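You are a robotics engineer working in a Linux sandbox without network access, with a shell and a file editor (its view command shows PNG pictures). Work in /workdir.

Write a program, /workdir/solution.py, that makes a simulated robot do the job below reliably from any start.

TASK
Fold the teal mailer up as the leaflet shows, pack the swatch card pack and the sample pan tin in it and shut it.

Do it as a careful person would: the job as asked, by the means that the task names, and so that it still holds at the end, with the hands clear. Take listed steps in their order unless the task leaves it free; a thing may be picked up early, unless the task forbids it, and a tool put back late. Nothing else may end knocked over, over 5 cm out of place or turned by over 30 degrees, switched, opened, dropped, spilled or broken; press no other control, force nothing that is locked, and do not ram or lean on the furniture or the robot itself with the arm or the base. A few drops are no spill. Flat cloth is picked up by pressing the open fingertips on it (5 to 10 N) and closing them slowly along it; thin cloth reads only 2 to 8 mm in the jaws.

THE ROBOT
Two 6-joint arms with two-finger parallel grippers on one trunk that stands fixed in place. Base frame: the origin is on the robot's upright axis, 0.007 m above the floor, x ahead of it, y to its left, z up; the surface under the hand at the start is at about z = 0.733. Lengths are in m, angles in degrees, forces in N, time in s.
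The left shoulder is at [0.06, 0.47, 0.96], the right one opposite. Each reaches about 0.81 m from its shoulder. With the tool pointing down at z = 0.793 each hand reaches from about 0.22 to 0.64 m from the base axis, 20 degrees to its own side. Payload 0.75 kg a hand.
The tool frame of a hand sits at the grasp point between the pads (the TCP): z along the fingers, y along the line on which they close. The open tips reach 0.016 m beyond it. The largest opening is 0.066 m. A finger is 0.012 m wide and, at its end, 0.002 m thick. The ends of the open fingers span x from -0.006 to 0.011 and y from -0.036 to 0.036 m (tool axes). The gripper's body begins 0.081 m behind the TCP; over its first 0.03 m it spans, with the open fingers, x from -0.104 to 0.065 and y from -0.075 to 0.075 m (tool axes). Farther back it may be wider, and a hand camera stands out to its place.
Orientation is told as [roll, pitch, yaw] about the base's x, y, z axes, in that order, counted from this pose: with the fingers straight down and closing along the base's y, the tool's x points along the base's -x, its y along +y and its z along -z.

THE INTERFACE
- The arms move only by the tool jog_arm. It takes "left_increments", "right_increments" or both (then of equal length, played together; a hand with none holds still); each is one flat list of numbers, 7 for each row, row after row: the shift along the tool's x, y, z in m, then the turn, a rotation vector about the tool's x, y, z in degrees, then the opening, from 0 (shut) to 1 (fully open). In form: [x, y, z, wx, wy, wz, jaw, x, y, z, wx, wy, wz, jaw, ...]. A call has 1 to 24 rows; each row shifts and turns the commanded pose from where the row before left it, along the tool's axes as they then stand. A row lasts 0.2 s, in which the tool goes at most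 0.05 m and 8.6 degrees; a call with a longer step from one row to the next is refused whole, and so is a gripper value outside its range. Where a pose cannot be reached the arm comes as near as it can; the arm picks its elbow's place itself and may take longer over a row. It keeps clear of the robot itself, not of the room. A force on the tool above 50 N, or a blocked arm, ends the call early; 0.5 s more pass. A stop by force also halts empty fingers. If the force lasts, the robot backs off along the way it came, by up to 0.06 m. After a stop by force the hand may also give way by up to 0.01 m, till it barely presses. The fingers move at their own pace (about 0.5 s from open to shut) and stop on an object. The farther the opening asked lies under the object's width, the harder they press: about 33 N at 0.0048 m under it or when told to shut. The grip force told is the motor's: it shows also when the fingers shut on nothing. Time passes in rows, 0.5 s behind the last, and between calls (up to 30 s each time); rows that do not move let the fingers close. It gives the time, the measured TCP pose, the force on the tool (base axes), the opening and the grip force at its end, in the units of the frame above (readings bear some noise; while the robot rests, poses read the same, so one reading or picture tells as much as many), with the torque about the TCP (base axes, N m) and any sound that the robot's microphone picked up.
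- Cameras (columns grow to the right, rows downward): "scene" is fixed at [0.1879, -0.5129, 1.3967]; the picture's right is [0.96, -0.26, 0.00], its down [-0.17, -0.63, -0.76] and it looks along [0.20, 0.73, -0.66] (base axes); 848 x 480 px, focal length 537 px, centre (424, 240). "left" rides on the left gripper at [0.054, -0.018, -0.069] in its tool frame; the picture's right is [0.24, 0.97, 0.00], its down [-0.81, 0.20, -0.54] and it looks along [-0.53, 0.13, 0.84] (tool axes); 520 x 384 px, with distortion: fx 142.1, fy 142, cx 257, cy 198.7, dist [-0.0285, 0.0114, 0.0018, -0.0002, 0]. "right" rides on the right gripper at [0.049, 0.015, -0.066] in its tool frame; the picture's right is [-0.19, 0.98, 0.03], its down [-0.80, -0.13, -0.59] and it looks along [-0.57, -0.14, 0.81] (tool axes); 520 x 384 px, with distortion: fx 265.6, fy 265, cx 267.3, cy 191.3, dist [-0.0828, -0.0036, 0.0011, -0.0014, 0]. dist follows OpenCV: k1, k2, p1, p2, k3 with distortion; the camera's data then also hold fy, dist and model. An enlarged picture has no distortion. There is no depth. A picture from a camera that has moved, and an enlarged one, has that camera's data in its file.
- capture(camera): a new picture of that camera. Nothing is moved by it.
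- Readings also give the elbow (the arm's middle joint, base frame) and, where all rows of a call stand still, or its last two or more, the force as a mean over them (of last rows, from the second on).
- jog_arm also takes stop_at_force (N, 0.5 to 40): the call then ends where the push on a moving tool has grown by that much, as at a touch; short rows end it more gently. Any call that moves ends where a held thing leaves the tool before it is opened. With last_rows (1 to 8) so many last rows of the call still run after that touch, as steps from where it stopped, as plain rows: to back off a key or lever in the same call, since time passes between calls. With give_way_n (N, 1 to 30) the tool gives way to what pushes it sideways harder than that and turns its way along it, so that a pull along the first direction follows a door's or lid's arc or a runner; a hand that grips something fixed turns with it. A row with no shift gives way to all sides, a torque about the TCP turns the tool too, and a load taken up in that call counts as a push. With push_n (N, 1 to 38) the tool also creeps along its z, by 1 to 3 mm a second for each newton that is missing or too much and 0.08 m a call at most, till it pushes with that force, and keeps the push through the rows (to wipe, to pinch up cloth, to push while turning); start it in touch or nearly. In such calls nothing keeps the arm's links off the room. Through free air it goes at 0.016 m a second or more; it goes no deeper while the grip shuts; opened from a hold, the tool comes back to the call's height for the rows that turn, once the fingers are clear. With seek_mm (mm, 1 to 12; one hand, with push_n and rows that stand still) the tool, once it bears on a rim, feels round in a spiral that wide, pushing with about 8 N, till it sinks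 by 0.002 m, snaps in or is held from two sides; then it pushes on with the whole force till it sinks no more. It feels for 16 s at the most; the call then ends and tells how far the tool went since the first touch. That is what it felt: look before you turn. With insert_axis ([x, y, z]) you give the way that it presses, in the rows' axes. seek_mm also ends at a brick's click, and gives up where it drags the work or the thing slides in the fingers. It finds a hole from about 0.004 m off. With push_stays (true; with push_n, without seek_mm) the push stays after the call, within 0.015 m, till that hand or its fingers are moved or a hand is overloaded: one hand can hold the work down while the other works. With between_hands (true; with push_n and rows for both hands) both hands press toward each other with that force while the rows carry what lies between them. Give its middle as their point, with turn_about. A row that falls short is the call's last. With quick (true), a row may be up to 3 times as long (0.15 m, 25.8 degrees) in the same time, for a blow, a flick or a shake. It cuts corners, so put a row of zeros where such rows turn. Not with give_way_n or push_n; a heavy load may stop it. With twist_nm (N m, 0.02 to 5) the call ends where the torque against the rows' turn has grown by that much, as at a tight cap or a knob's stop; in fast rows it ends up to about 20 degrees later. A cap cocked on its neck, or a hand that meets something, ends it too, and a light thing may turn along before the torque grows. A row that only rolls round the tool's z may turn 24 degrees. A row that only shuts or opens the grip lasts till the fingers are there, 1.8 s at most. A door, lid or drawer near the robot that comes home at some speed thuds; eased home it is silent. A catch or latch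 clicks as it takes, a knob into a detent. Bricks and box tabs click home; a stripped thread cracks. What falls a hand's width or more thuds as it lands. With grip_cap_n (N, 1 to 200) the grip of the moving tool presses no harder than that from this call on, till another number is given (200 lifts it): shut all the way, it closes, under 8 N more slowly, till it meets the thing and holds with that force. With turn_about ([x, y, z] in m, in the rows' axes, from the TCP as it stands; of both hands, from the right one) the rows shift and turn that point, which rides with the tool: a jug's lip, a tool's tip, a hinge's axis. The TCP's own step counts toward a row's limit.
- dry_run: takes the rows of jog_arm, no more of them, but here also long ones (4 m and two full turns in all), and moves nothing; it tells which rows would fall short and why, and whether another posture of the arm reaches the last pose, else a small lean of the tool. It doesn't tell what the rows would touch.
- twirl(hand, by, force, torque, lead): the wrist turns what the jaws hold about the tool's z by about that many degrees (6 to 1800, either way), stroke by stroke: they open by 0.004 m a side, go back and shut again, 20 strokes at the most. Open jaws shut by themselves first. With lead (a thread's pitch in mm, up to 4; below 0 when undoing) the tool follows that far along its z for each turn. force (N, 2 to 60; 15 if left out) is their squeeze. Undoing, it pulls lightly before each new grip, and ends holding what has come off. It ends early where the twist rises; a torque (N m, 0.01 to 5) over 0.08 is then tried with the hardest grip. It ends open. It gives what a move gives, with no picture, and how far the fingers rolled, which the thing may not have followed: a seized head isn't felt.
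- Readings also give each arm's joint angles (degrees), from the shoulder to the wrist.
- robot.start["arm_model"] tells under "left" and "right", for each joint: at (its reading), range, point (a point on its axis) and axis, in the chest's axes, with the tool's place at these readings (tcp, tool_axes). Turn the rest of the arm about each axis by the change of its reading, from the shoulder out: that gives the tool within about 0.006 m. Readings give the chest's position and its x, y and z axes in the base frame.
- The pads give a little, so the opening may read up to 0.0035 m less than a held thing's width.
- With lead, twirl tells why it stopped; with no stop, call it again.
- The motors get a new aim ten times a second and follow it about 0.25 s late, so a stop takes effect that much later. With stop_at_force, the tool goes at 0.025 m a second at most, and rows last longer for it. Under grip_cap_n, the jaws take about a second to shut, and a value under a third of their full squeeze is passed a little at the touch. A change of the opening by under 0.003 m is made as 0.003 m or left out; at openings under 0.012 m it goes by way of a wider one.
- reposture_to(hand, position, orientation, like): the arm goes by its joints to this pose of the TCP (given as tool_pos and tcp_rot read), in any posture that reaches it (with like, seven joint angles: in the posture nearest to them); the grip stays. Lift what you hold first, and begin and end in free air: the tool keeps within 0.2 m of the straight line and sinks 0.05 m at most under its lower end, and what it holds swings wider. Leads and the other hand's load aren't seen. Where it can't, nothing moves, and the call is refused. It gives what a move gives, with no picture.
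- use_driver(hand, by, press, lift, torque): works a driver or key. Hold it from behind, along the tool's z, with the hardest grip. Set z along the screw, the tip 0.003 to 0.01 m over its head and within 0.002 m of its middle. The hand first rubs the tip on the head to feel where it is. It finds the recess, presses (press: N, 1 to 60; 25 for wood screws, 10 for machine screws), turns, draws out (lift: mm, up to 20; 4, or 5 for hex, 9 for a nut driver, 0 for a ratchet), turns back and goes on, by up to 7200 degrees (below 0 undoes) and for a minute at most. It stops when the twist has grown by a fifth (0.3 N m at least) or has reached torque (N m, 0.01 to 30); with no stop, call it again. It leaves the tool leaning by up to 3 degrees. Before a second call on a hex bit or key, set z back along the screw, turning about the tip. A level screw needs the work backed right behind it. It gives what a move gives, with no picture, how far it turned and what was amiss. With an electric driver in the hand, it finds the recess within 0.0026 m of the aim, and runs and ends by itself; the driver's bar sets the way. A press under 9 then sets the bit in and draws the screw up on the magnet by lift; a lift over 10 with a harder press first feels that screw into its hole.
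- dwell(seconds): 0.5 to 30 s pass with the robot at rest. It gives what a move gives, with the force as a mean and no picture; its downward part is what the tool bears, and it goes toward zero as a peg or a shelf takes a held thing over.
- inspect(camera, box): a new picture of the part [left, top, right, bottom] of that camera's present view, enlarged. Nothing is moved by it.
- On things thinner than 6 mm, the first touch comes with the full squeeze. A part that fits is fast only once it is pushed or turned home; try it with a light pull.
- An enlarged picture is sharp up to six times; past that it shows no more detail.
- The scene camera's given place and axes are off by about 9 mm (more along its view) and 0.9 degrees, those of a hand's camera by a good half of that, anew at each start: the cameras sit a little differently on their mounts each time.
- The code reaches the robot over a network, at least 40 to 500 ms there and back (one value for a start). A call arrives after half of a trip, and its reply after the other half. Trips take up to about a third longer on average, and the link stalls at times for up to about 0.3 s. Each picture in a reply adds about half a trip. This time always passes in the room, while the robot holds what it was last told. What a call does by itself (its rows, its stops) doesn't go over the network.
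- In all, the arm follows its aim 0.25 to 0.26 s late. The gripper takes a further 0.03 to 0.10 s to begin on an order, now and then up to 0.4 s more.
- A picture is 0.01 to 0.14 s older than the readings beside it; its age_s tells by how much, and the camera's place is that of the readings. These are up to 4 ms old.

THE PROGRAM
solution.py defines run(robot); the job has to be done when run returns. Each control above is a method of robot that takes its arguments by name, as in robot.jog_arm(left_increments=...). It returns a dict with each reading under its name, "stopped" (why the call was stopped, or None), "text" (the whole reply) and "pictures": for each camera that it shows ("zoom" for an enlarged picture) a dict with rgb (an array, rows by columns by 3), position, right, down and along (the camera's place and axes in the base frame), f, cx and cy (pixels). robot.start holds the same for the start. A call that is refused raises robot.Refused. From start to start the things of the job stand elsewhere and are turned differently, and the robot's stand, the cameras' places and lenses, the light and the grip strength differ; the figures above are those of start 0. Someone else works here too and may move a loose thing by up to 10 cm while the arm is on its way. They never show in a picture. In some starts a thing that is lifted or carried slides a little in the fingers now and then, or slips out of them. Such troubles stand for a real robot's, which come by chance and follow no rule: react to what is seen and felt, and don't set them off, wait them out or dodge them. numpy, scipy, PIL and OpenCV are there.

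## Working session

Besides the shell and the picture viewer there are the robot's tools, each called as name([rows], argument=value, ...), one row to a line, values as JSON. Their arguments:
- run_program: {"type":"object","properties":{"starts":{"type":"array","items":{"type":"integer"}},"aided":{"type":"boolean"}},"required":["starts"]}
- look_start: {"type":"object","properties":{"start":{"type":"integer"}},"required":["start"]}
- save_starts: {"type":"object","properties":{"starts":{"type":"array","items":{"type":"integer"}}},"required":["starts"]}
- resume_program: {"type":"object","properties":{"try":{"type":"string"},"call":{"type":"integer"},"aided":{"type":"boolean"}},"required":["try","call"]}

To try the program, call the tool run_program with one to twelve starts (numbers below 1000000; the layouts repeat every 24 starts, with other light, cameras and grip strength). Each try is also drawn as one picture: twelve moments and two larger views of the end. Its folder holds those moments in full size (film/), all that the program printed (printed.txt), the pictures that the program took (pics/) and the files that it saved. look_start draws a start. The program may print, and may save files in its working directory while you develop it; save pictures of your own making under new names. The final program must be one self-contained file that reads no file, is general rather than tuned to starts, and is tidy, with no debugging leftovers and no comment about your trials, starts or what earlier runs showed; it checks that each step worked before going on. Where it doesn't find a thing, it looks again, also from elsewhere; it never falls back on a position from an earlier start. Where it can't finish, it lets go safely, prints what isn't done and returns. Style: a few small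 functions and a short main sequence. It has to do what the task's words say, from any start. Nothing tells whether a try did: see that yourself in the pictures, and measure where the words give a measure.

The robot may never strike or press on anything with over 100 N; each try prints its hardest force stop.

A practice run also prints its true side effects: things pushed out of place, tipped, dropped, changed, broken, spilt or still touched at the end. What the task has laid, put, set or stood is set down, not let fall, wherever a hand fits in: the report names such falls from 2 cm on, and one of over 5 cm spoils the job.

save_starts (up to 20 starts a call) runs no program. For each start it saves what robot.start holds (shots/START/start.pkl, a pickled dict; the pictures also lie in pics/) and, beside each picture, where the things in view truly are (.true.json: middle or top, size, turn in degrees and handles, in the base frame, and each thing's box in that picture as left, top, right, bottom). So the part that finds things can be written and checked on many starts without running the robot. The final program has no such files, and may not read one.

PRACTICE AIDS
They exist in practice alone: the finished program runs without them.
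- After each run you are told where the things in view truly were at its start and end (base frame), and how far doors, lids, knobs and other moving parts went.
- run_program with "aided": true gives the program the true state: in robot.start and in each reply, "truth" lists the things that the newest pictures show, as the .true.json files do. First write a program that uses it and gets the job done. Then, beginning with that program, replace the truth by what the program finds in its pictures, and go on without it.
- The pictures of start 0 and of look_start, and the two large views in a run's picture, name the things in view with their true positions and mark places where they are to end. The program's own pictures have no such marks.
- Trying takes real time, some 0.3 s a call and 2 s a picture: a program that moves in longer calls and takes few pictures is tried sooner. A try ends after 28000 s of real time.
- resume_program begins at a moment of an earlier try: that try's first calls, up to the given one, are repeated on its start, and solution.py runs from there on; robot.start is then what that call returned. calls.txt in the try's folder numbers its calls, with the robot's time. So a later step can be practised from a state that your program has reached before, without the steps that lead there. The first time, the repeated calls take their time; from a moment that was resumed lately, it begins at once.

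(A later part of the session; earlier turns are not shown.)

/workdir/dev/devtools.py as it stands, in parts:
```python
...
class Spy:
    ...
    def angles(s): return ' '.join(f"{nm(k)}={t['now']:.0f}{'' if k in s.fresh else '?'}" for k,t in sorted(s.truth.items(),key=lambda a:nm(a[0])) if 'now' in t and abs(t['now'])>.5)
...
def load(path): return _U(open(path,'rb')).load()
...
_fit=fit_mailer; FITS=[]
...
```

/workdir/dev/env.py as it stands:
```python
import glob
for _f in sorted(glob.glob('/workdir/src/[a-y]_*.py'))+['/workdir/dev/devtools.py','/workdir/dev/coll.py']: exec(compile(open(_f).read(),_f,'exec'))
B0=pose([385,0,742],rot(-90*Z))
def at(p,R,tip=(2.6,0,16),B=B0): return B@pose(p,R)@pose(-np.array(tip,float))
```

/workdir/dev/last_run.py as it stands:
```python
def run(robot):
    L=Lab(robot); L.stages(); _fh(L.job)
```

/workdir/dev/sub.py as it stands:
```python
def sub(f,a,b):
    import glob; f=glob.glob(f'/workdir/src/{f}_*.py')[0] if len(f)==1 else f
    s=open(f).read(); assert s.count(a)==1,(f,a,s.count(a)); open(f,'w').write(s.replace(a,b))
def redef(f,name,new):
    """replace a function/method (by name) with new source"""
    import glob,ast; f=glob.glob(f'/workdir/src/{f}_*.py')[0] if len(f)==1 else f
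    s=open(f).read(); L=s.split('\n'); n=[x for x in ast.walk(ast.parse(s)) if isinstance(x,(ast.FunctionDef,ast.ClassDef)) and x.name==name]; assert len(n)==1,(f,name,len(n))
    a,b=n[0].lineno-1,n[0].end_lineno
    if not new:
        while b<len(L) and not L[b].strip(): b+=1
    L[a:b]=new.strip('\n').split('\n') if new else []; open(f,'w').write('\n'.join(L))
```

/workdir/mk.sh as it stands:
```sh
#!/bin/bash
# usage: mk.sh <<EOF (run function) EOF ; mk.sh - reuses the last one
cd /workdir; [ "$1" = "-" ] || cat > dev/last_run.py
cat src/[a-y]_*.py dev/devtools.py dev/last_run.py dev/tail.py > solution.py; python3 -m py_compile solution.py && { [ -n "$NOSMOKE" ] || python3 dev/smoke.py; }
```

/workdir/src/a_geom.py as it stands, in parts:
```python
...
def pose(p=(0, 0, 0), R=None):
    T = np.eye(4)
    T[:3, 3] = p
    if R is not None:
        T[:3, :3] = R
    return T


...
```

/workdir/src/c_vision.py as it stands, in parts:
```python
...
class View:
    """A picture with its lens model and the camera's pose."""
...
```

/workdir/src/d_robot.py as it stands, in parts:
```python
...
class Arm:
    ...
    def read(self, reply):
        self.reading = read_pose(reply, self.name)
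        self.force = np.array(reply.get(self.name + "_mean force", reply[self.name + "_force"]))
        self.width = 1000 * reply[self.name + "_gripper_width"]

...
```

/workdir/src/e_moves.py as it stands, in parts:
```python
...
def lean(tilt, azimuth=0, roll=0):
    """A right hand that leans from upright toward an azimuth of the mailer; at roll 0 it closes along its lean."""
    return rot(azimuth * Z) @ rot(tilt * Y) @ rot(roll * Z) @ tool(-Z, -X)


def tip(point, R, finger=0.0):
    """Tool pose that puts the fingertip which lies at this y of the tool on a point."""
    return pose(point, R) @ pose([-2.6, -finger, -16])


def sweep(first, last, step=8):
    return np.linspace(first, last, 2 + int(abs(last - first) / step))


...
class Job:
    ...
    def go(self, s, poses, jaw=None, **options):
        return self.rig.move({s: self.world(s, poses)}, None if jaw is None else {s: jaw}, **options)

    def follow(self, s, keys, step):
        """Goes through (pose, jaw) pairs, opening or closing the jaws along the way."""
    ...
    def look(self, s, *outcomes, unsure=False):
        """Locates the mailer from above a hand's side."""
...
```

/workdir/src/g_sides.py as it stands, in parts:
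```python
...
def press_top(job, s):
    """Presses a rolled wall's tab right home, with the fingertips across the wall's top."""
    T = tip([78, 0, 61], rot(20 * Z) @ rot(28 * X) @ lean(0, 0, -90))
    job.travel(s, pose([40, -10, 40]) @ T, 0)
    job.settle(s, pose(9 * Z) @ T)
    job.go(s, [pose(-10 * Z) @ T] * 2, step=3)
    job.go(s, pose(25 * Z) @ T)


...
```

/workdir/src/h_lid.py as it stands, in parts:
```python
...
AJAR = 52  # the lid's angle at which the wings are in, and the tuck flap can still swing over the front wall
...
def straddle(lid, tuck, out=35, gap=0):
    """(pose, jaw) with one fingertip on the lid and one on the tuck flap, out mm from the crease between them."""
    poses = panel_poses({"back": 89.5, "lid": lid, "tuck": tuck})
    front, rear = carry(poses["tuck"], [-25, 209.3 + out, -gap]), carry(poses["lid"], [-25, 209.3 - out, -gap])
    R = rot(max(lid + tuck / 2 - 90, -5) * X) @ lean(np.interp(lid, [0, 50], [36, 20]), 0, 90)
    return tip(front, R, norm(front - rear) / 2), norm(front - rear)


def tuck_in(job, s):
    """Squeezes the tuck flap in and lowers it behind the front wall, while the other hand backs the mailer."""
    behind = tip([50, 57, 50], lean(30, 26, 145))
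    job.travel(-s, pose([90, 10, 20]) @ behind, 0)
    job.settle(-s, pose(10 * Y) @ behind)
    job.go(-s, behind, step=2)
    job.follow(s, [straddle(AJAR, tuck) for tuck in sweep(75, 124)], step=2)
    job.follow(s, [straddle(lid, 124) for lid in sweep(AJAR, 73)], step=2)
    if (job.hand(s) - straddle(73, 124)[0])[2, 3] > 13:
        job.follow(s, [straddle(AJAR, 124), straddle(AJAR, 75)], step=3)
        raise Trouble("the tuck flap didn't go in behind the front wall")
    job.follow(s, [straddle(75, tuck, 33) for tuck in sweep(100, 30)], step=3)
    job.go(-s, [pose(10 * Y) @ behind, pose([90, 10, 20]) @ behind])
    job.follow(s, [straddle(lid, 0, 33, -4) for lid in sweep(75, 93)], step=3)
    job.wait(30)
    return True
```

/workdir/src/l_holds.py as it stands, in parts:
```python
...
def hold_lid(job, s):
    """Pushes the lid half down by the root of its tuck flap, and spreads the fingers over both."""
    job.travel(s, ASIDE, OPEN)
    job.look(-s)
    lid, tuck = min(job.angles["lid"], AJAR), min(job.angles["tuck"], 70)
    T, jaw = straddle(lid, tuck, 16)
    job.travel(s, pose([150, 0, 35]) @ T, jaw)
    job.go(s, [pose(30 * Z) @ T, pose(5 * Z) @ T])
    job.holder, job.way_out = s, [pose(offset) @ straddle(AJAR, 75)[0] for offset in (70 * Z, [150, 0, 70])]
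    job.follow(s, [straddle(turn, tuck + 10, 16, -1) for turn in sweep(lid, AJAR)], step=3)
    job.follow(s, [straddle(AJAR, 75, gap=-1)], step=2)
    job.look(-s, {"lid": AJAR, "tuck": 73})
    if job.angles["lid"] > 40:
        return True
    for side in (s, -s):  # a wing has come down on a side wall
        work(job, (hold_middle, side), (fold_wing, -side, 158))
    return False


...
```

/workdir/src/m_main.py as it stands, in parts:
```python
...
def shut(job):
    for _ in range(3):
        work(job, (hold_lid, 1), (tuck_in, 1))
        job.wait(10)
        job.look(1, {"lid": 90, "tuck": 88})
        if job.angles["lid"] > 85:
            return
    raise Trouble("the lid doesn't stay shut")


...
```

View /workdir/dev/o.png

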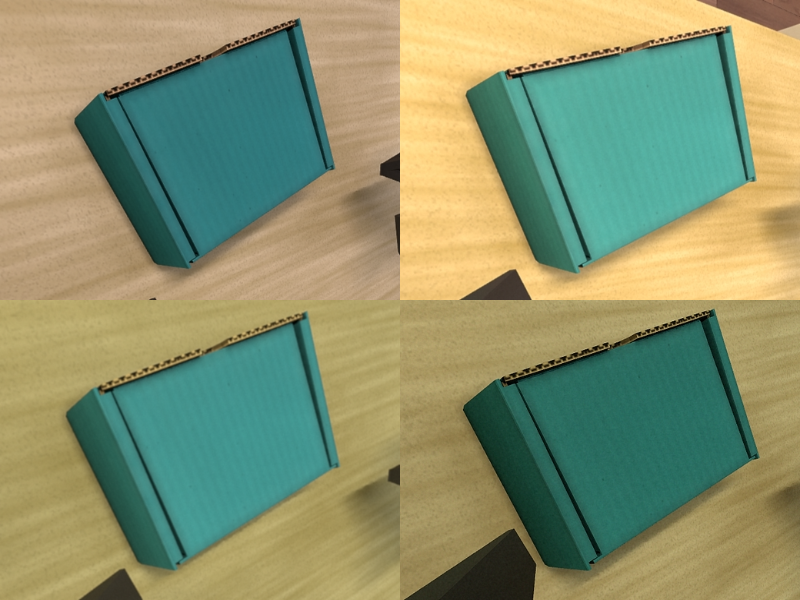

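```bash
cd /workdir && python3 - <<'E'
exec(open('dev/sub.py').read())
sub('h','''    behind = tip([50, 57, 50], lean(30, 26, 145))
''','''    if job.angles["lid"] > 68:
        return True
    behind = tip([50, 57, 50], lean(30, 26, 145))
''')
sub('h','''    job.follow(s, [straddle(lid, 0, 33, -4) for lid in sweep(75, 93)], step=3)
''','''    job.angles.update(lid=75, tuck=90)
    return True


def press_lid(job, s):
    job.follow(s, [straddle(lid, 0, 33, -4) for lid in sweep(75, 93)], step=3)
    job.angles.update(lid=91, tuck=88)
''')
sub('l','''{"lid": AJAR, "tuck": 73}''','''{"lid": max(job.angles["lid"], AJAR), "tuck": 73}''')
sub('m','''(tuck_in, 1))''','''(tuck_in, 1), (press_lid, 1))''')
sub('m','''job.look(1, {"lid": 90, "tuck": 88})''','''job.look(1, {}, {"lid": 65, "tuck": 75})''')
sub('g',"job.go(s, [pose(-10 * Z) @ T] * 2, step=3)","job.go(s, [pose(-15 * Z) @ T] * 4, step=3)")
E
cat > dev/t_final2.py <<'E'
exec(open('/workdir/dev/env.py').read())
for d,r in pickle.load(open('dev/final.pkl','rb')):
    lens,P,side=r['views'][0]; v=View(lens); v.pose=P; F,A=r['prior']; D={**r['loose'],'lid':4,'tuck':4}
    a=_fit(v,F,{**A,'lid':91,'tuck':88},D); b=_fit(v,F,{**A,'lid':65,'tuck':75},{**D,'lid':20,'tuck':20})
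    print(d[5:],*['q%.2f lid %.0f tuck %.0f |'%(x[2],x[1]['lid'],x[1]['tuck']) for x in(a,b)])
E
python3 dev/t_final2.py
```

```text
071_start12 q0.90 lid 94 tuck 88 | q0.91 lid 92 tuck 75 |
071_start14 q0.89 lid 94 tuck 88 | q0.89 lid 95 tuck 75 |
071_start20 q0.87 lid 92 tuck 88 | q0.88 lid 92 tuck 75 |
071_start21 q0.91 lid 94 tuck 88 | q0.69 lid 69 tuck 75 |
071_start7 q0.91 lid 94 tuck 88 | q0.91 lid 95 tuck 75 |
072_start1 q0.89 lid 94 tuck 88 | q0.89 lid 95 tuck 75 |
072_start12 q0.90 lid 94 tuck 88 | q0.91 lid 92 tuck 75 |
072_start14 q0.89 lid 94 tuck 88 | q0.89 lid 95 tuck 75 |
072_start16 q0.88 lid 91 tuck 88 | q0.89 lid 91 tuck 75 |
072_start2 q0.89 lid 95 tuck 88 | q0.89 lid 95 tuck 75 |
072_start21 q0.90 lid 95 tuck 88 | q0.90 lid 95 tuck 75 |
072_start6 q0.89 lid 94 tuck 88 | q0.89 lid 94 tuck 75 |
072_start7 q0.91 lid 94 tuck 88 | q0.91 lid 92 tuck 75 |
072_start9 q0.87 lid 94 tuck 88 | q0.87 lid 92 tuck 75 |
```

```bash
cd /workdir && sed -i 's/job.go(s, \[pose(-15 \* Z) @ T\] \* 4, step=3)/job.go(s, [pose([2, 0, -15]) @ T] * 4, step=3)/' src/g_sides.py && ./mk.sh - 2>&1 | tail -3
```

```text
smoke ok 522
```

run_program(starts=[4,5,17,120,123,128,130,131,133,135,139,142], aided=true)

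```text
start 4: the program ran to its end; ended at 2419 s after 860 calls; force stops 0; side effects: none; picture: runs/073_start4/film.png
truly, at the start (base frame, m): teal mailer middle [0.317, -0.022, 0.744], turned -102.0 degrees; swatch card pack middle [0.321, -0.299, 0.751], turned 167.0 degrees; teal mailer inside top [0.32, -0.023, 0.746], turned -102.0 degrees; sample pan tin middle [0.419, 0.239, 0.753], turned 152.0 degrees; teal mailer right back ear middle [0.373, -0.138, 0.744], turned to 0.0 degrees (shut 90.0, open 0.0); teal mailer right lid wing middle [0.454, -0.146, 0.744], turned to 0.0 degrees (shut 90.0, open 0.0); teal mailer right wall top middle [0.287, -0.164, 0.744], turned to -0.0 degrees (shut 90.0, open 0.0); teal mailer right outer wall middle [0.294, -0.132, 0.744], turned to -0.0 degrees (shut 90.0, open 0.0); teal mailer right inner wall middle [0.281, -0.195, 0.744], turned to -0.0 degrees (shut 90.0, open 0.0); teal mailer back wall middle [0.395, -0.039, 0.744], turned to -0.0 degrees (shut 90.0, open 0.0); teal mailer left wall top middle [0.346, 0.12, 0.744], turned to -0.0 degrees (shut 90.0, open 0.0); teal mailer left outer wall middle [0.339, 0.088, 0.744], turned to -0.0 degrees (shut 90.0, open 0.0); teal mailer left inner wall middle [0.352, 0.151, 0.744], turned to -0.0 degrees (shut 90.0, open 0.0); teal mailer lid middle [0.473, -0.054, 0.744], turned to -0.0 degrees (shut 90.0, open 0.0); teal mailer left front ear middle [0.26, 0.094, 0.744], turned to -0.0 degrees (shut 90.0, open 0.0); teal mailer left back ear middle [0.415, 0.062, 0.744], turned to 0.0 degrees (shut 90.0, open 0.0)
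truly, at the end (base frame, m): teal mailer middle [0.385, 0.002, 0.744], turned -83.0 degrees; sample pan tin middle [0.394, -0.021, 0.756], turned 4.0 degrees; teal mailer left wall top middle [0.376, 0.081, 0.802], turned to 93.7 degrees (shut 90.0, open 0.0); teal mailer right wall top middle [0.395, -0.078, 0.802], turned to 90.5 degrees (shut 90.0, open 0.0); teal mailer right front ear middle [0.365, -0.081, 0.772], turned to 89.4 degrees (shut 90.0, open 0.0); teal mailer left outer wall middle [0.376, 0.084, 0.774], turned to 89.5 degrees (shut 90.0, open 0.0); teal mailer right outer wall middle [0.395, -0.081, 0.774], turned to 89.5 degrees (shut 90.0, open 0.0); teal mailer left inner wall middle [0.376, 0.077, 0.774], turned to 85.6 degrees (shut 90.0, open 0.0); teal mailer left lid wing middle [0.378, 0.073, 0.779], turned to 89.2 degrees (shut 90.0, open 0.0); teal mailer right inner wall middle [0.394, -0.074, 0.774], turned to 88.8 degrees (shut 90.0, open 0.0); teal mailer right lid wing middle [0.395, -0.07, 0.779], turned to 88.9 degrees (shut 90.0, open 0.0)
truly, parts that move: teal mailer right back ear turns from 90 (shut) to 0 (open) degrees: 0 at the start, -18.2 to 141.3 on the way, 89.4 at the end; teal mailer right lid wing turns from 90 (shut) to 0 (open) degrees: 0 at the start, 0 to 149.8 on the way, 88.9 at the end; teal mailer right wall top turns from 90 (shut) to 0 (open) degrees: -0 at the start, -0 to 97.5 on the way, 90.5 at the end; teal mailer right outer wall turns from 90 (shut) to 0 (open) degrees: -0 at the start, -0.9 to 90.7 on the way, 89.5 at the end; teal mailer right inner wall turns from 90 (shut) to 0 (open) degrees: -0 at the start, -0 to 111 on the way, 88.8 at the end; teal mailer back wall turns from 90 (shut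) to 0 (open) degrees: -0 at the start, -0 to 91.3 on the way, 91.1 at the end; teal mailer left wall top turns from 90 (shut) to 0 (open) degrees: -0 at the start, -0 to 98.3 on the way, 93.7 at the end; teal mailer left outer wall turns from 90 (shut) to 0 (open) degrees: -0 at the start, -0.1 to 90.5 on the way, 89.5 at the end

start 5: the program ran to its end; ended at 2414 s after 729 calls; force stops 0; side effects: none; picture: runs/073_start5/film.png
truly, at the start (base frame, m): teal mailer middle [0.418, 0.159, 0.744], turned -21.0 degrees; swatch card pack middle [0.398, -0.148, 0.751], turned -90.0 degrees; teal mailer inside top [0.419, 0.163, 0.745], turned -21.0 degrees; sample pan tin middle [0.311, 0.341, 0.751], turned 154.0 degrees; teal mailer left front ear middle [0.294, 0.123, 0.744], turned to -0.0 degrees (shut 90.0, open 0.0); teal mailer front wall middle [0.389, 0.084, 0.744], turned to 0.0 degrees (shut 90.0, open 0.0); teal mailer left outer wall middle [0.313, 0.2, 0.744], turned to -0.0 degrees (shut 90.0, open 0.0); teal mailer right front ear middle [0.485, 0.048, 0.744], turned to -0.0 degrees (shut 90.0, open 0.0); teal mailer left wall top middle [0.283, 0.212, 0.744], turned to -0.0 degrees (shut 90.0, open 0.0); teal mailer left inner wall middle [0.254, 0.223, 0.744], turned to -0.0 degrees (shut 90.0, open 0.0); teal mailer left lid wing middle [0.389, 0.342, 0.744], turned to 0.0 degrees (shut 90.0, open 0.0); teal mailer lid middle [0.476, 0.308, 0.744], turned to -0.0 degrees (shut 90.0, open 0.0); teal mailer left back ear middle [0.351, 0.27, 0.744], turned to 0.0 degrees (shut 90.0, open 0.0); teal mailer tuck flap middle [0.503, 0.378, 0.744], turned to -0.0 degrees (shut 90.0, open 0.0); teal mailer back wall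 middle [0.447, 0.234, 0.744], turned to -0.0 degrees (shut 90.0, open 0.0); teal mailer right outer wall middle [0.523, 0.118, 0.744], turned to -0.0 degrees (shut 90.0, open 0.0)
truly, at the end (base frame, m): teal mailer middle [0.381, 0.007, 0.744], turned -88.0 degrees; teal mailer inside top [0.385, 0.007, 0.745], turned -88.0 degrees; sample pan tin middle [0.387, -0.016, 0.754], turned 2.0 degrees; teal mailer left wall top middle [0.378, 0.088, 0.802], turned to 92.7 degrees (shut 90.0, open 0.0); teal mailer left outer wall middle [0.378, 0.091, 0.773], turned to 89.5 degrees (shut 90.0, open 0.0); teal mailer left lid wing middle [0.379, 0.08, 0.778], turned to 89.3 degrees (shut 90.0, open 0.0); teal mailer right wall top middle [0.383, -0.073, 0.802], turned to 84.2 degrees (shut 90.0, open 0.0); teal mailer right front ear middle [0.354, -0.074, 0.772], turned to 89.4 degrees (shut 90.0, open 0.0); teal mailer right outer wall middle [0.383, -0.076, 0.773], turned to 89.5 degrees (shut 90.0, open 0.0); teal mailer right inner wall middle [0.383, -0.069, 0.774], turned to 95.0 degrees (shut 90.0, open 0.0); teal mailer right lid wing middle [0.384, -0.065, 0.778], turned to 89.0 degrees (shut 90.0, open 0.0)
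truly, parts that move: teal mailer left front ear turns from 90 (shut) to 0 (open) degrees: -0 at the start, -21.6 to 140.7 on the way, 89.4 at the end; teal mailer front wall turns from 90 (shut) to 0 (open) degrees: 0 at the start, 0 to 144.4 on the way, 89.3 at the end; teal mailer left outer wall turns from 90 (shut) to 0 (open) degrees: -0 at the start, -0 to 90.5 on the way, 89.5 at the end; teal mailer right front ear turns from 90 (shut) to 0 (open) degrees: -0 at the start, -22.3 to 147.4 on the way, 89.4 at the end; teal mailer left wall top turns from 90 (shut) to 0 (open) degrees: -0 at the start, -0.2 to 97 on the way, 92.7 at the end; teal mailer left inner wall turns from 90 (shut) to 0 (open) degrees: -0 at the start, -0.4 to 110 on the way, 86.6 at the end; teal mailer left lid wing turns from 90 (shut) to 0 (open) degrees: 0 at the start, 0 to 149.6 on the way, 89.3 at the end; teal mailer lid turns from 90 (shut) to 0 (open) degrees: -0 at the start, -2.5 to 91.5 on the way, 91.5 at the end

start 17: the program ran to its end; ended at 2478 s after 798 calls; force stops 0; side effects: none; picture: runs/073_start17/film.png
truly, at the start (base frame, m): teal mailer middle [0.454, -0.091, 0.738], turned -4.0 degrees; swatch card pack middle [0.304, -0.348, 0.745], turned 139.0 degrees; teal mailer inside top [0.454, -0.087, 0.74], turned -4.0 degrees; sample pan tin middle [0.338, 0.183, 0.745], turned -141.0 degrees; teal mailer left front ear middle [0.346, -0.162, 0.738], turned to -0.0 degrees (shut 90.0, open 0.0); teal mailer front wall middle [0.448, -0.171, 0.738], turned to 0.0 degrees (shut 90.0, open 0.0); teal mailer left lid wing middle [0.372, 0.075, 0.738], turned to 0.0 degrees (shut 90.0, open 0.0); teal mailer left back ear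 middle [0.357, -0.005, 0.738], turned to 0.0 degrees (shut 90.0, open 0.0); teal mailer left outer wall middle [0.341, -0.083, 0.738], turned to -0.0 degrees (shut 90.0, open 0.0); teal mailer left wall top middle [0.309, -0.08, 0.738], turned to -0.0 degrees (shut 90.0, open 0.0); teal mailer left inner wall middle [0.278, -0.078, 0.738], turned to -0.0 degrees (shut 90.0, open 0.0); teal mailer lid middle [0.465, 0.068, 0.738], turned to -0.0 degrees (shut 90.0, open 0.0); teal mailer right front ear middle [0.55, -0.177, 0.738], turned to -0.0 degrees (shut 90.0, open 0.0); teal mailer back wall middle [0.459, -0.01, 0.738], turned to -0.0 degrees (shut 90.0, open 0.0); teal mailer tuck flap middle [0.47, 0.143, 0.738], turned to -0.0 degrees (shut 90.0, open 0.0); teal mailer right outer wall middle [0.566, -0.099, 0.738], turned to -0.0 degrees (shut 90.0, open 0.0)
truly, at the end (base frame, m): teal mailer middle [0.387, -0.012, 0.738], turned -87.0 degrees; teal mailer inside top [0.391, -0.012, 0.74], turned -87.0 degrees; teal mailer right wall top middle [0.391, -0.092, 0.796], turned to 89.0 degrees (shut 90.0, open 0.0); teal mailer right front ear middle [0.362, -0.093, 0.766], turned to 89.4 degrees (shut 90.0, open 0.0); teal mailer left wall top middle [0.383, 0.068, 0.796], turned to 94.0 degrees (shut 90.0, open 0.0); teal mailer right outer wall middle [0.391, -0.095, 0.767], turned to 89.5 degrees (shut 90.0, open 0.0); teal mailer right inner wall middle [0.391, -0.088, 0.768], turned to 90.2 degrees (shut 90.0, open 0.0); teal mailer right lid wing middle [0.392, -0.084, 0.773], turned to 88.9 degrees (shut 90.0, open 0.0); teal mailer left outer wall middle [0.383, 0.072, 0.767], turned to 89.5 degrees (shut 90.0, open 0.0); teal mailer left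 inner wall middle [0.383, 0.064, 0.768], turned to 85.3 degrees (shut 90.0, open 0.0); teal mailer left lid wing middle [0.385, 0.06, 0.773], turned to 89.4 degrees (shut 90.0, open 0.0)
truly, parts that move: teal mailer left front ear turns from 90 (shut) to 0 (open) degrees: -0 at the start, -22.7 to 139.5 on the way, 89.4 at the end; teal mailer front wall turns from 90 (shut) to 0 (open) degrees: 0 at the start, 0 to 145.1 on the way, 89.3 at the end; teal mailer left lid wing turns from 90 (shut) to 0 (open) degrees: 0 at the start, 0 to 153.7 on the way, 89.4 at the end; teal mailer left back ear turns from 90 (shut) to 0 (open) degrees: 0 at the start, -21.3 to 137.5 on the way, 89.4 at the end; teal mailer left outer wall turns from 90 (shut) to 0 (open) degrees: -0 at the start, -0.2 to 90.5 on the way, 89.5 at the end; teal mailer left wall top turns from 90 (shut) to 0 (open) degrees: -0 at the start, -0.1 to 99.3 on the way, 94 at the end; teal mailer left inner wall turns from 90 (shut) to 0 (open) degrees: -0 at the start, -0.1 to 109 on the way, 85.3 at the end; teal mailer lid turns from 90 (shut) to 0 (open) degrees: -0 at the start, -4.2 to 91.5 on the way, 91.5 at the end

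start 120: the program ran to its end; ended at 2421 s after 763 calls; force stops 0; side effects: none; picture: runs/073_start120/film.png
truly, at the start (base frame, m): teal mailer middle [0.358, 0.144, 0.734], turned -172.0 degrees; swatch card pack middle [0.449, -0.189, 0.741], turned 79.0 degrees; teal mailer inside top [0.359, 0.14, 0.736], turned -172.0 degrees; sample pan tin middle [0.442, 0.357, 0.742], turned 47.0 degrees; teal mailer right lid wing middle [0.287, -0.027, 0.734], turned to 0.0 degrees (shut 90.0, open 0.0); teal mailer lid middle [0.38, -0.014, 0.734], turned to -0.0 degrees (shut 90.0, open 0.0); teal mailer right back ear middle [0.267, 0.052, 0.734], turned to 0.0 degrees (shut 90.0, open 0.0); teal mailer tuck flap middle [0.39, -0.089, 0.734], turned to -0.0 degrees (shut 90.0, open 0.0); teal mailer back wall middle [0.369, 0.064, 0.734], turned to -0.0 degrees (shut 90.0, open 0.0); teal mailer front wall middle [0.348, 0.223, 0.734], turned to 0.0 degrees (shut 90.0, open 0.0); teal mailer left front ear middle [0.449, 0.236, 0.734], turned to -0.0 degrees (shut 90.0, open 0.0); teal mailer right outer wall middle [0.247, 0.129, 0.734], turned to -0.0 degrees (shut 90.0, open 0.0); teal mailer right wall top middle [0.215, 0.124, 0.734], turned to -0.0 degrees (shut 90.0, open 0.0); teal mailer left lid wing middle [0.472, -0.002, 0.734], turned to 0.0 degrees (shut 90.0, open 0.0); teal mailer right inner wall middle [0.184, 0.12, 0.734], turned to -0.0 degrees (shut 90.0, open 0.0); teal mailer right front ear middle [0.246, 0.208, 0.734], turned to -0.0 degrees (shut 90.0, open 0.0)
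truly, at the end (base frame, m): teal mailer middle [0.386, -0.011, 0.734], turned -86.0 degrees; swatch card pack middle [0.389, 0.012, 0.744], turned 5.0 degrees; teal mailer inside top [0.39, -0.01, 0.736], turned -86.0 degrees; sample pan tin middle [0.398, -0.05, 0.745], turned -169.0 degrees; teal mailer right wall top middle [0.392, -0.091, 0.792], turned to 91.7 degrees (shut 90.0, open 0.0); teal mailer right front ear middle [0.363, -0.093, 0.762], turned to 89.4 degrees (shut 90.0, open 0.0); teal mailer left wall top middle [0.381, 0.069, 0.792], turned to 92.1 degrees (shut 90.0, open 0.0); teal mailer right outer wall middle [0.392, -0.094, 0.763], turned to 89.5 degrees (shut 90.0, open 0.0); teal mailer right inner wall middle [0.392, -0.087, 0.764], turned to 87.6 degrees (shut 90.0, open 0.0); teal mailer right lid wing middle [0.393, -0.083, 0.769], turned to 89.0 degrees (shut 90.0, open 0.0); teal mailer right back ear middle [0.42, -0.089, 0.761], turned to 89.4 degrees (shut 90.0, open 0.0); teal mailer left outer wall middle [0.38, 0.073, 0.763], turned to 89.5 degrees (shut 90.0, open 0.0); teal mailer left lid wing middle [0.382, 0.061, 0.769], turned to 89.3 degrees (shut 90.0, open 0.0)
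truly, parts that move: teal mailer right lid wing turns from 90 (shut) to 0 (open) degrees: 0 at the start, -0.9 to 149.3 on the way, 89 at the end; teal mailer lid turns from 90 (shut) to 0 (open) degrees: -0 at the start, -3.9 to 91.5 on the way, 91.5 at the end; teal mailer right back ear turns from 90 (shut) to 0 (open) degrees: 0 at the start, -22.9 to 140.6 on the way, 89.4 at the end; teal mailer tuck flap turns from 90 (shut) to 0 (open) degrees: -0 at the start, -0 to 123.8 on the way, 88 at the end; teal mailer back wall turns from 90 (shut) to 0 (open) degrees: -0 at the start, -0 to 91.3 on the way, 91.1 at the end; teal mailer front wall turns from 90 (shut) to 0 (open) degrees: 0 at the start, 0 to 145.1 on the way, 89.3 at the end; teal mailer left front ear turns from 90 (shut) to 0 (open) degrees: -0 at the start, -22.5 to 138.2 on the way, 89.4 at the end; teal mailer right outer wall turns from 90 (shut) to 0 (open) degrees: -0 at the start, -1.2 to 90.8 on the way, 89.5 at the end

start 123: the program ran to its end; ended at 2538 s after 735 calls; force stops 0; side effects: none; picture: runs/073_start123/film.png
truly, at the start (base frame, m): teal mailer middle [0.466, -0.159, 0.736], turned -10.0 degrees; swatch card pack middle [0.287, -0.469, 0.744], turned -18.0 degrees; teal mailer inside top [0.467, -0.155, 0.738], turned -10.0 degrees; sample pan tin middle [0.455, 0.205, 0.743], turned -174.0 degrees; teal mailer left lid wing middle [0.402, 0.014, 0.736], turned to 0.0 degrees (shut 90.0, open 0.0); teal mailer left back ear middle [0.379, -0.064, 0.736], turned to 0.0 degrees (shut 90.0, open 0.0); teal mailer left front ear middle [0.351, -0.219, 0.736], turned to -0.0 degrees (shut 90.0, open 0.0); teal mailer front wall middle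 [0.452, -0.238, 0.736], turned to 0.0 degrees (shut 90.0, open 0.0); teal mailer left inner wall middle [0.292, -0.129, 0.736], turned to -0.0 degrees (shut 90.0, open 0.0); teal mailer left wall top middle [0.323, -0.134, 0.736], turned to -0.0 degrees (shut 90.0, open 0.0); teal mailer left outer wall middle [0.355, -0.14, 0.736], turned to -0.0 degrees (shut 90.0, open 0.0); teal mailer lid middle [0.494, -0.002, 0.736], turned to -0.0 degrees (shut 90.0, open 0.0); teal mailer right front ear middle [0.553, -0.255, 0.736], turned to -0.0 degrees (shut 90.0, open 0.0); teal mailer back wall middle [0.48, -0.08, 0.736], turned to -0.0 degrees (shut 90.0, open 0.0); teal mailer tuck flap middle [0.507, 0.072, 0.736], turned to -0.0 degrees (shut 90.0, open 0.0); teal mailer right outer wall middle [0.577, -0.179, 0.736], turned to -0.0 degrees (shut 90.0, open 0.0)
truly, at the end (base frame, m): teal mailer middle [0.389, 0.001, 0.736], turned -88.0 degrees; swatch card pack middle [0.394, 0.039, 0.747], turned 174.0 degrees; teal mailer inside top [0.393, 0.001, 0.738], turned -88.0 degrees; sample pan tin middle [0.396, -0.022, 0.746], turned -178.0 degrees; teal mailer left wall top middle [0.387, 0.081, 0.794], turned to 92.9 degrees (shut 90.0, open 0.0); teal mailer right wall top middle [0.392, -0.08, 0.794], turned to 93.7 degrees (shut 90.0, open 0.0); teal mailer left outer wall middle [0.387, 0.084, 0.766], turned to 89.5 degrees (shut 90.0, open 0.0); teal mailer left inner wall middle [0.387, 0.077, 0.766], turned to 86.4 degrees (shut 90.0, open 0.0); teal mailer left lid wing middle [0.388, 0.073, 0.771], turned to 90.3 degrees (shut 90.0, open 0.0); teal mailer right outer wall middle [0.392, -0.083, 0.766], turned to 89.5 degrees (shut 90.0, open 0.0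); teal mailer right inner wall middle [0.391, -0.076, 0.766], turned to 85.6 degrees (shut 90.0, open 0.0); teal mailer right lid wing middle [0.392, -0.072, 0.771], turned to 89.5 degrees (shut 90.0, open 0.0)
truly, parts that move: teal mailer left lid wing turns from 90 (shut) to 0 (open) degrees: 0 at the start, 0 to 150.9 on the way, 90.3 at the end; teal mailer left back ear turns from 90 (shut) to 0 (open) degrees: 0 at the start, -20.4 to 134.8 on the way, 89.4 at the end; teal mailer left front ear turns from 90 (shut) to 0 (open) degrees: -0 at the start, -21.5 to 138.3 on the way, 89.4 at the end; teal mailer front wall turns from 90 (shut) to 0 (open) degrees: 0 at the start, 0 to 144.5 on the way, 89.3 at the end; teal mailer left inner wall turns from 90 (shut) to 0 (open) degrees: -0 at the start, -0.1 to 109.4 on the way, 86.4 at the end; teal mailer left wall top turns from 90 (shut) to 0 (open) degrees: -0 at the start, -0.1 to 98.8 on the way, 92.9 at the end; teal mailer left outer wall turns from 90 (shut) to 0 (open) degrees: -0 at the start, -0 to 90.5 on the way, 89.5 at the end; teal mailer lid turns from 90 (shut) to 0 (open) degrees: -0 at the start, -3.8 to 91.5 on the way, 91.5 at the end

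start 128: the program ran to its end; ended at 2560 s after 794 calls; force stops 0; side effects: none; picture: runs/073_start128/film.png
truly, at the start (base frame, m): teal mailer middle [0.336, 0.084, 0.737], turned -64.0 degrees; swatch card pack middle [0.517, -0.28, 0.744], turned 97.0 degrees; teal mailer inside top [0.34, 0.086, 0.739], turned -64.0 degrees; sample pan tin middle [0.351, 0.351, 0.745], turned 108.0 degrees; teal mailer right front ear middle [0.311, -0.043, 0.737], turned to -0.0 degrees (shut 90.0, open 0.0); teal mailer right wall top middle [0.4, -0.046, 0.737], turned to -0.0 degrees (shut 90.0, open 0.0); teal mailer right outer wall middle [0.386, -0.017, 0.737], turned to -0.0 degrees (shut 90.0, open 0.0); teal mailer right inner wall middle [0.414, -0.074, 0.737], turned to -0.0 degrees (shut 90.0, open 0.0); teal mailer right back ear middle [0.452, 0.027, 0.737], turned to 0.0 degrees (shut 90.0, open 0.0); teal mailer front wall middle [0.264, 0.048, 0.737], turned to 0.0 degrees (shut 90.0, open 0.0); teal mailer back wall middle [0.408, 0.12, 0.737], turned to -0.0 degrees (shut 90.0, open 0.0); teal mailer left outer wall middle [0.286, 0.185, 0.737], turned to -0.0 degrees (shut 90.0, open 0.0); teal mailer left wall top middle [0.272, 0.214, 0.737], turned to -0.0 degrees (shut 90.0, open 0.0); teal mailer left back ear middle [0.362, 0.211, 0.737], turned to 0.0 degrees (shut 90.0, open 0.0); teal mailer right lid wing middle [0.52, 0.071, 0.737], turned to 0.0 degrees (shut 90.0, open 0.0); teal mailer left inner wall middle [0.258, 0.242, 0.737], turned to -0.0 degrees (shut 90.0, open 0.0)
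truly, at the end (base frame, m): teal mailer middle [0.388, 0.008, 0.737], turned -86.0 degrees; swatch card pack middle [0.393, 0.031, 0.747], turned 3.0 degrees; teal mailer inside top [0.392, 0.009, 0.739], turned -86.0 degrees; sample pan tin middle [0.399, -0.028, 0.748], turned 11.0 degrees; teal mailer left wall top middle [0.383, 0.088, 0.795], turned to 93.9 degrees (shut 90.0, open 0.0); teal mailer right wall top middle [0.394, -0.072, 0.795], turned to 90.5 degrees (shut 90.0, open 0.0); teal mailer left outer wall middle [0.382, 0.092, 0.767], turned to 89.5 degrees (shut 90.0, open 0.0); teal mailer left inner wall middle [0.383, 0.085, 0.767], turned to 85.4 degrees (shut 90.0, open 0.0); teal mailer left lid wing middle [0.384, 0.08, 0.772], turned to 89.5 degrees (shut 90.0, open 0.0); teal mailer right front ear middle [0.365, -0.074, 0.765], turned to 89.4 degrees (shut 90.0, open 0.0); teal mailer right outer wall middle [0.394, -0.075, 0.767], turned to 89.5 degrees (shut 90.0, open 0.0); teal mailer right inner wall middle [0.394, -0.068, 0.767], turned to 88.8 degrees (shut 90.0, open 0.0); teal mailer right lid wing middle [0.394, -0.064, 0.772], turned to 88.9 degrees (shut 90.0, open 0.0)
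truly, parts that move: teal mailer right front ear turns from 90 (shut) to 0 (open) degrees: -0 at the start, -19.1 to 148.5 on the way, 89.4 at the end; teal mailer right wall top turns from 90 (shut) to 0 (open) degrees: -0 at the start, -0 to 90.8 on the way, 90.5 at the end; teal mailer right outer wall turns from 90 (shut) to 0 (open) degrees: -0 at the start, -4.3 to 90.7 on the way, 89.5 at the end; teal mailer right inner wall turns from 90 (shut) to 0 (open) degrees: -0 at the start, -0 to 110.6 on the way, 88.8 at the end; teal mailer right back ear turns from 90 (shut) to 0 (open) degrees: 0 at the start, -18.4 to 143.4 on the way, 89.4 at the end; teal mailer front wall turns from 90 (shut) to 0 (open) degrees: 0 at the start, 0 to 143.3 on the way, 89.3 at the end; teal mailer back wall turns from 90 (shut) to 0 (open) degrees: -0 at the start, -0.2 to 91.3 on the way, 91.1 at the end; teal mailer left outer wall turns from 90 (shut) to 0 (open) degrees: -0 at the start, -0 to 90.5 on the way, 89.5 at the end

start 130: the program ran to its end; ended at 2247 s after 749 calls; force stops 0; side effects: none; picture: runs/073_start130/film.png
truly, at the start (base frame, m): teal mailer middle [0.31, -0.201, 0.735], turned -111.0 degrees; swatch card pack middle [0.302, -0.486, 0.742], turned -29.0 degrees; teal mailer inside top [0.314, -0.202, 0.736], turned -111.0 degrees; sample pan tin middle [0.345, 0.137, 0.743], turned 31.0 degrees; teal mailer left front ear middle [0.272, -0.077, 0.735], turned to -0.0 degrees (shut 90.0, open 0.0); teal mailer left wall top middle [0.361, -0.065, 0.735], turned to -0.0 degrees (shut 90.0, open 0.0); teal mailer left inner wall middle [0.373, -0.036, 0.735], turned to -0.0 degrees (shut 90.0, open 0.0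); teal mailer left outer wall middle [0.35, -0.096, 0.735], turned to -0.0 degrees (shut 90.0, open 0.0); teal mailer front wall middle [0.235, -0.173, 0.735], turned to 0.0 degrees (shut 90.0, open 0.0); teal mailer left back ear middle [0.42, -0.133, 0.735], turned to 0.0 degrees (shut 90.0, open 0.0); teal mailer right inner wall middle [0.248, -0.366, 0.735], turned to -0.0 degrees (shut 90.0, open 0.0); teal mailer right wall top middle [0.259, -0.336, 0.735], turned to -0.0 degrees (shut 90.0, open 0.0); teal mailer back wall middle [0.386, -0.229, 0.735], turned to -0.0 degrees (shut 90.0, open 0.0); teal mailer right outer wall middle [0.271, -0.306, 0.735], turned to -0.0 degrees (shut 90.0, open 0.0); teal mailer right back ear middle [0.348, -0.325, 0.735], turned to 0.0 degrees (shut 90.0, open 0.0); teal mailer left lid wing middle [0.493, -0.17, 0.735], turned to 0.0 degrees (shut 90.0, open 0.0)
truly, at the end (base frame, m): teal mailer middle [0.384, -0.011, 0.735], turned -90.0 degrees; swatch card pack middle [0.387, 0.009, 0.745], turned -180.0 degrees; teal mailer inside top [0.388, -0.011, 0.736], turned -90.0 degrees; sample pan tin middle [0.393, -0.05, 0.746], turned -171.0 degrees; teal mailer right wall top middle [0.385, -0.091, 0.793], turned to 93.8 degrees (shut 90.0, open 0.0); teal mailer right front ear middle [0.355, -0.092, 0.763], turned to 89.4 degrees (shut 90.0, open 0.0); teal mailer right outer wall middle [0.385, -0.095, 0.764], turned to 89.5 degrees (shut 90.0, open 0.0); teal mailer right lid wing middle [0.385, -0.083, 0.771], turned to 90.4 degrees (shut 90.0, open 0.0); teal mailer right inner wall middle [0.385, -0.088, 0.764], turned to 85.5 degrees (shut 90.0, open 0.0); teal mailer left wall top middle [0.384, 0.069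, 0.793], turned to 94.1 degrees (shut 90.0, open 0.0); teal mailer left outer wall middle [0.384, 0.072, 0.764], turned to 89.5 degrees (shut 90.0, open 0.0); mailer leaflet middle [0.669, -0.282, 0.866], turned -97.0 degrees; teal mailer left lid wing middle [0.384, 0.061, 0.771], turned to 89.3 degrees (shut 90.0, open 0.0); teal mailer left inner wall middle [0.384, 0.065, 0.764], turned to 85.2 degrees (shut 90.0, open 0.0)
truly, parts that move: teal mailer left front ear turns from 90 (shut) to 0 (open) degrees: -0 at the start, -22.7 to 136.9 on the way, 89.4 at the end; teal mailer left wall top turns from 90 (shut) to 0 (open) degrees: -0 at the start, -0 to 99.1 on the way, 94.1 at the end; teal mailer left inner wall turns from 90 (shut) to 0 (open) degrees: -0 at the start, -0.1 to 110 on the way, 85.2 at the end; teal mailer left outer wall turns from 90 (shut) to 0 (open) degrees: -0 at the start, -0.1 to 90.4 on the way, 89.5 at the end; teal mailer front wall turns from 90 (shut) to 0 (open) degrees: 0 at the start, 0 to 145.1 on the way, 89.1 at the end; teal mailer left back ear turns from 90 (shut) to 0 (open) degrees: 0 at the start, -21.1 to 137.1 on the way, 89.4 at the end; teal mailer right inner wall turns from 90 (shut) to 0 (open) degrees: -0 at the start, -0 to 110.7 on the way, 85.5 at the end; teal mailer right wall top turns from 90 (shut) to 0 (open) degrees: -0 at the start, -0 to 98 on the way, 93.8 at the end

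start 131: the program ran to its end; ended at 2580 s after 789 calls; force stops 0; side effects: none; picture: runs/073_start131/film.png
truly, at the start (base frame, m): teal mailer middle [0.347, 0.007, 0.736], turned -50.0 degrees; swatch card pack middle [0.304, -0.307, 0.743], turned 139.0 degrees; teal mailer inside top [0.35, 0.01, 0.738], turned -50.0 degrees; sample pan tin middle [0.467, 0.321, 0.743], turned 150.0 degrees; teal mailer left lid wing middle [0.409, 0.182, 0.736], turned to 0.0 degrees (shut 90.0, open 0.0); teal mailer left back ear middle [0.341, 0.136, 0.736], turned to 0.0 degrees (shut 90.0, open 0.0); teal mailer lid middle [0.469, 0.11, 0.736], turned to -0.0 degrees (shut 90.0, open 0.0); teal mailer left outer wall middle [0.274, 0.093, 0.736], turned to -0.0 degrees (shut 90.0, open 0.0); teal mailer left wall top middle [0.253, 0.118, 0.736], turned to -0.0 degrees (shut 90.0, open 0.0); teal mailer back wall middle [0.409, 0.059, 0.736], turned to -0.0 degrees (shut 90.0, open 0.0); teal mailer left inner wall middle [0.233, 0.142, 0.736], turned to -0.0 degrees (shut 90.0, open 0.0); teal mailer tuck flap middle [0.526, 0.159, 0.736], turned to -0.0 degrees (shut 90.0, open 0.0); teal mailer left front ear middle [0.22, 0.034, 0.736], turned to -0.0 degrees (shut 90.0, open 0.0); teal mailer right lid wing middle [0.529, 0.04, 0.736], turned to 0.0 degrees (shut 90.0, open 0.0); teal mailer right front ear middle [0.353, -0.122, 0.736], turned to -0.0 degrees (shut 90.0, open 0.0); teal mailer right back ear middle [0.474, -0.02, 0.736], turned to 0.0 degrees (shut 90.0, open 0.0)
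truly, at the end (base frame, m): teal mailer middle [0.376, -0.014, 0.736], turned -88.0 degrees; swatch card pack middle [0.381, 0.008, 0.747], turned 1.0 degrees; sample pan tin middle [0.383, -0.054, 0.746], turned 10.0 degrees; teal mailer right wall top middle [0.378, -0.094, 0.794], turned to 93.7 degrees (shut 90.0, open 0.0); teal mailer right front ear middle [0.349, -0.095, 0.764], turned to 89.4 degrees (shut 90.0, open 0.0); teal mailer left wall top middle [0.373, 0.067, 0.794], turned to 92.0 degrees (shut 90.0, open 0.0); teal mailer right outer wall middle [0.378, -0.097, 0.766], turned to 89.5 degrees (shut 90.0, open 0.0); teal mailer right inner wall middle [0.378, -0.09, 0.766], turned to 85.5 degrees (shut 90.0, open 0.0); teal mailer right lid wing middle [0.379, -0.086, 0.771], turned to 89.2 degrees (shut 90.0, open 0.0); teal mailer left outer wall middle [0.373, 0.07, 0.766], turned to 89.5 degrees (shut 90.0, open 0.0); teal mailer left inner wall middle [0.373, 0.063, 0.766], turned to 87.3 degrees (shut 90.0, open 0.0); teal mailer left lid wing middle [0.374, 0.059, 0.771], turned to 89.2 degrees (shut 90.0, open 0.0)
truly, parts that move: teal mailer left lid wing turns from 90 (shut) to 0 (open) degrees: 0 at the start, 0 to 149.7 on the way, 89.2 at the end; teal mailer left back ear turns from 90 (shut) to 0 (open) degrees: 0 at the start, -19.9 to 135.4 on the way, 89.4 at the end; teal mailer lid turns from 90 (shut) to 0 (open) degrees: -0 at the start, -3.4 to 91.4 on the way, 91.4 at the end; teal mailer left outer wall turns from 90 (shut) to 0 (open) degrees: -0 at the start, -0.1 to 90.5 on the way, 89.5 at the end; teal mailer left wall top turns from 90 (shut) to 0 (open) degrees: -0 at the start, -0 to 98.3 on the way, 92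 at the end; teal mailer back wall turns from 90 (shut) to 0 (open) degrees: -0 at the start, -0 to 91.3 on the way, 91.2 at the end; teal mailer left inner wall turns from 90 (shut) to 0 (open) degrees: -0 at the start, -0 to 111.1 on the way, 87.3 at the end; teal mailer tuck flap turns from 90 (shut) to 0 (open) degrees: -0 at the start, -0 to 126.8 on the way, 88.1 at the end

start 133: the program ran to its end; ended at 2664 s after 890 calls; force stops 0; side effects: none; picture: runs/073_start133/film.png
truly, at the start (base frame, m): teal mailer middle [0.416, -0.055, 0.75], turned 125.0 degrees; swatch card pack middle [0.423, -0.324, 0.758], turned 131.0 degrees; teal mailer inside top [0.413, -0.057, 0.752], turned 125.0 degrees; sample pan tin middle [0.407, 0.246, 0.758], turned 146.0 degrees; teal mailer left back ear middle [0.411, -0.184, 0.75], turned to 0.0 degrees (shut 90.0, open 0.0); teal mailer left lid wing middle [0.339, -0.223, 0.75], turned to 0.0 degrees (shut 90.0, open 0.0); teal mailer back wall middle [0.35, -0.101, 0.75], turned to -0.0 degrees (shut 90.0, open 0.0); teal mailer lid middle [0.286, -0.147, 0.75], turned to -0.0 degrees (shut 90.0, open 0.0); teal mailer left outer wall middle [0.481, -0.147, 0.75], turned to -0.0 degrees (shut 90.0, open 0.0); teal mailer left wall top middle [0.5, -0.173, 0.75], turned to -0.0 degrees (shut 90.0, open 0.0); teal mailer left inner wall middle [0.518, -0.199, 0.75], turned to -0.0 degrees (shut 90.0, open 0.0); teal mailer tuck flap middle [0.224, -0.19, 0.75], turned to -0.0 degrees (shut 90.0, open 0.0); teal mailer right lid wing middle [0.232, -0.071, 0.75], turned to 0.0 degrees (shut 90.0, open 0.0); teal mailer right back ear middle [0.292, -0.017, 0.75], turned to 0.0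 degrees (shut 90.0, open 0.0); teal mailer left front ear middle [0.54, -0.093, 0.75], turned to -0.0 degrees (shut 90.0, open 0.0); teal mailer front wall middle [0.482, -0.009, 0.75], turned to 0.0 degrees (shut 90.0, open 0.0)
truly, at the end (base frame, m): teal mailer middle [0.383, -0.012, 0.75], turned -87.0 degrees; teal mailer inside top [0.387, -0.012, 0.752], turned -87.0 degrees; sample pan tin middle [0.39, -0.034, 0.761], turned 2.0 degrees; teal mailer right wall top middle [0.387, -0.092, 0.808], turned to 89.5 degrees (shut 90.0, open 0.0); teal mailer right outer wall middle [0.387, -0.096, 0.78], turned to 89.5 degrees (shut 90.0, open 0.0); teal mailer left wall top middle [0.379, 0.068, 0.808], turned to 89.6 degrees (shut 90.0, open 0.0); teal mailer right inner wall middle [0.387, -0.089, 0.78], turned to 89.8 degrees (shut 90.0, open 0.0); teal mailer right lid wing middle [0.388, -0.084, 0.785], turned to 88.9 degrees (shut 90.0, open 0.0); teal mailer left outer wall middle [0.379, 0.071, 0.78], turned to 89.5 degrees (shut 90.0, open 0.0); teal mailer left lid wing middle [0.381, 0.06, 0.785], turned to 90.1 degrees (shut 90.0, open 0.0); teal mailer lid middle [0.384, -0.012, 0.806], turned to 91.5 degrees (shut 90.0, open 0.0)
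truly, parts that move: teal mailer left back ear turns from 90 (shut) to 0 (open) degrees: 0 at the start, -17.4 to 138 on the way, 89.4 at the end; teal mailer left lid wing turns from 90 (shut) to 0 (open) degrees: 0 at the start, 0 to 150.8 on the way, 90.1 at the end; teal mailer back wall turns from 90 (shut) to 0 (open) degrees: -0 at the start, -0 to 91.3 on the way, 91.2 at the end; teal mailer lid turns from 90 (shut) to 0 (open) degrees: -0 at the start, -1.8 to 91.5 on the way, 91.5 at the end; teal mailer left outer wall turns from 90 (shut) to 0 (open) degrees: -0 at the start, -0 to 90.4 on the way, 89.5 at the end; teal mailer left wall top turns from 90 (shut) to 0 (open) degrees: -0 at the start, -0.1 to 99.1 on the way, 89.6 at the end; teal mailer left inner wall turns from 90 (shut) to 0 (open) degrees: -0 at the start, -0.2 to 110.8 on the way, 89.7 at the end; teal mailer tuck flap turns from 90 (shut) to 0 (open) degrees: -0 at the start, -0 to 121.3 on the way, 88 at the end

start 135: the program ran to its end; ended at 2911 s after 878 calls; force stops 0; side effects: none; picture: runs/073_start135/film.png
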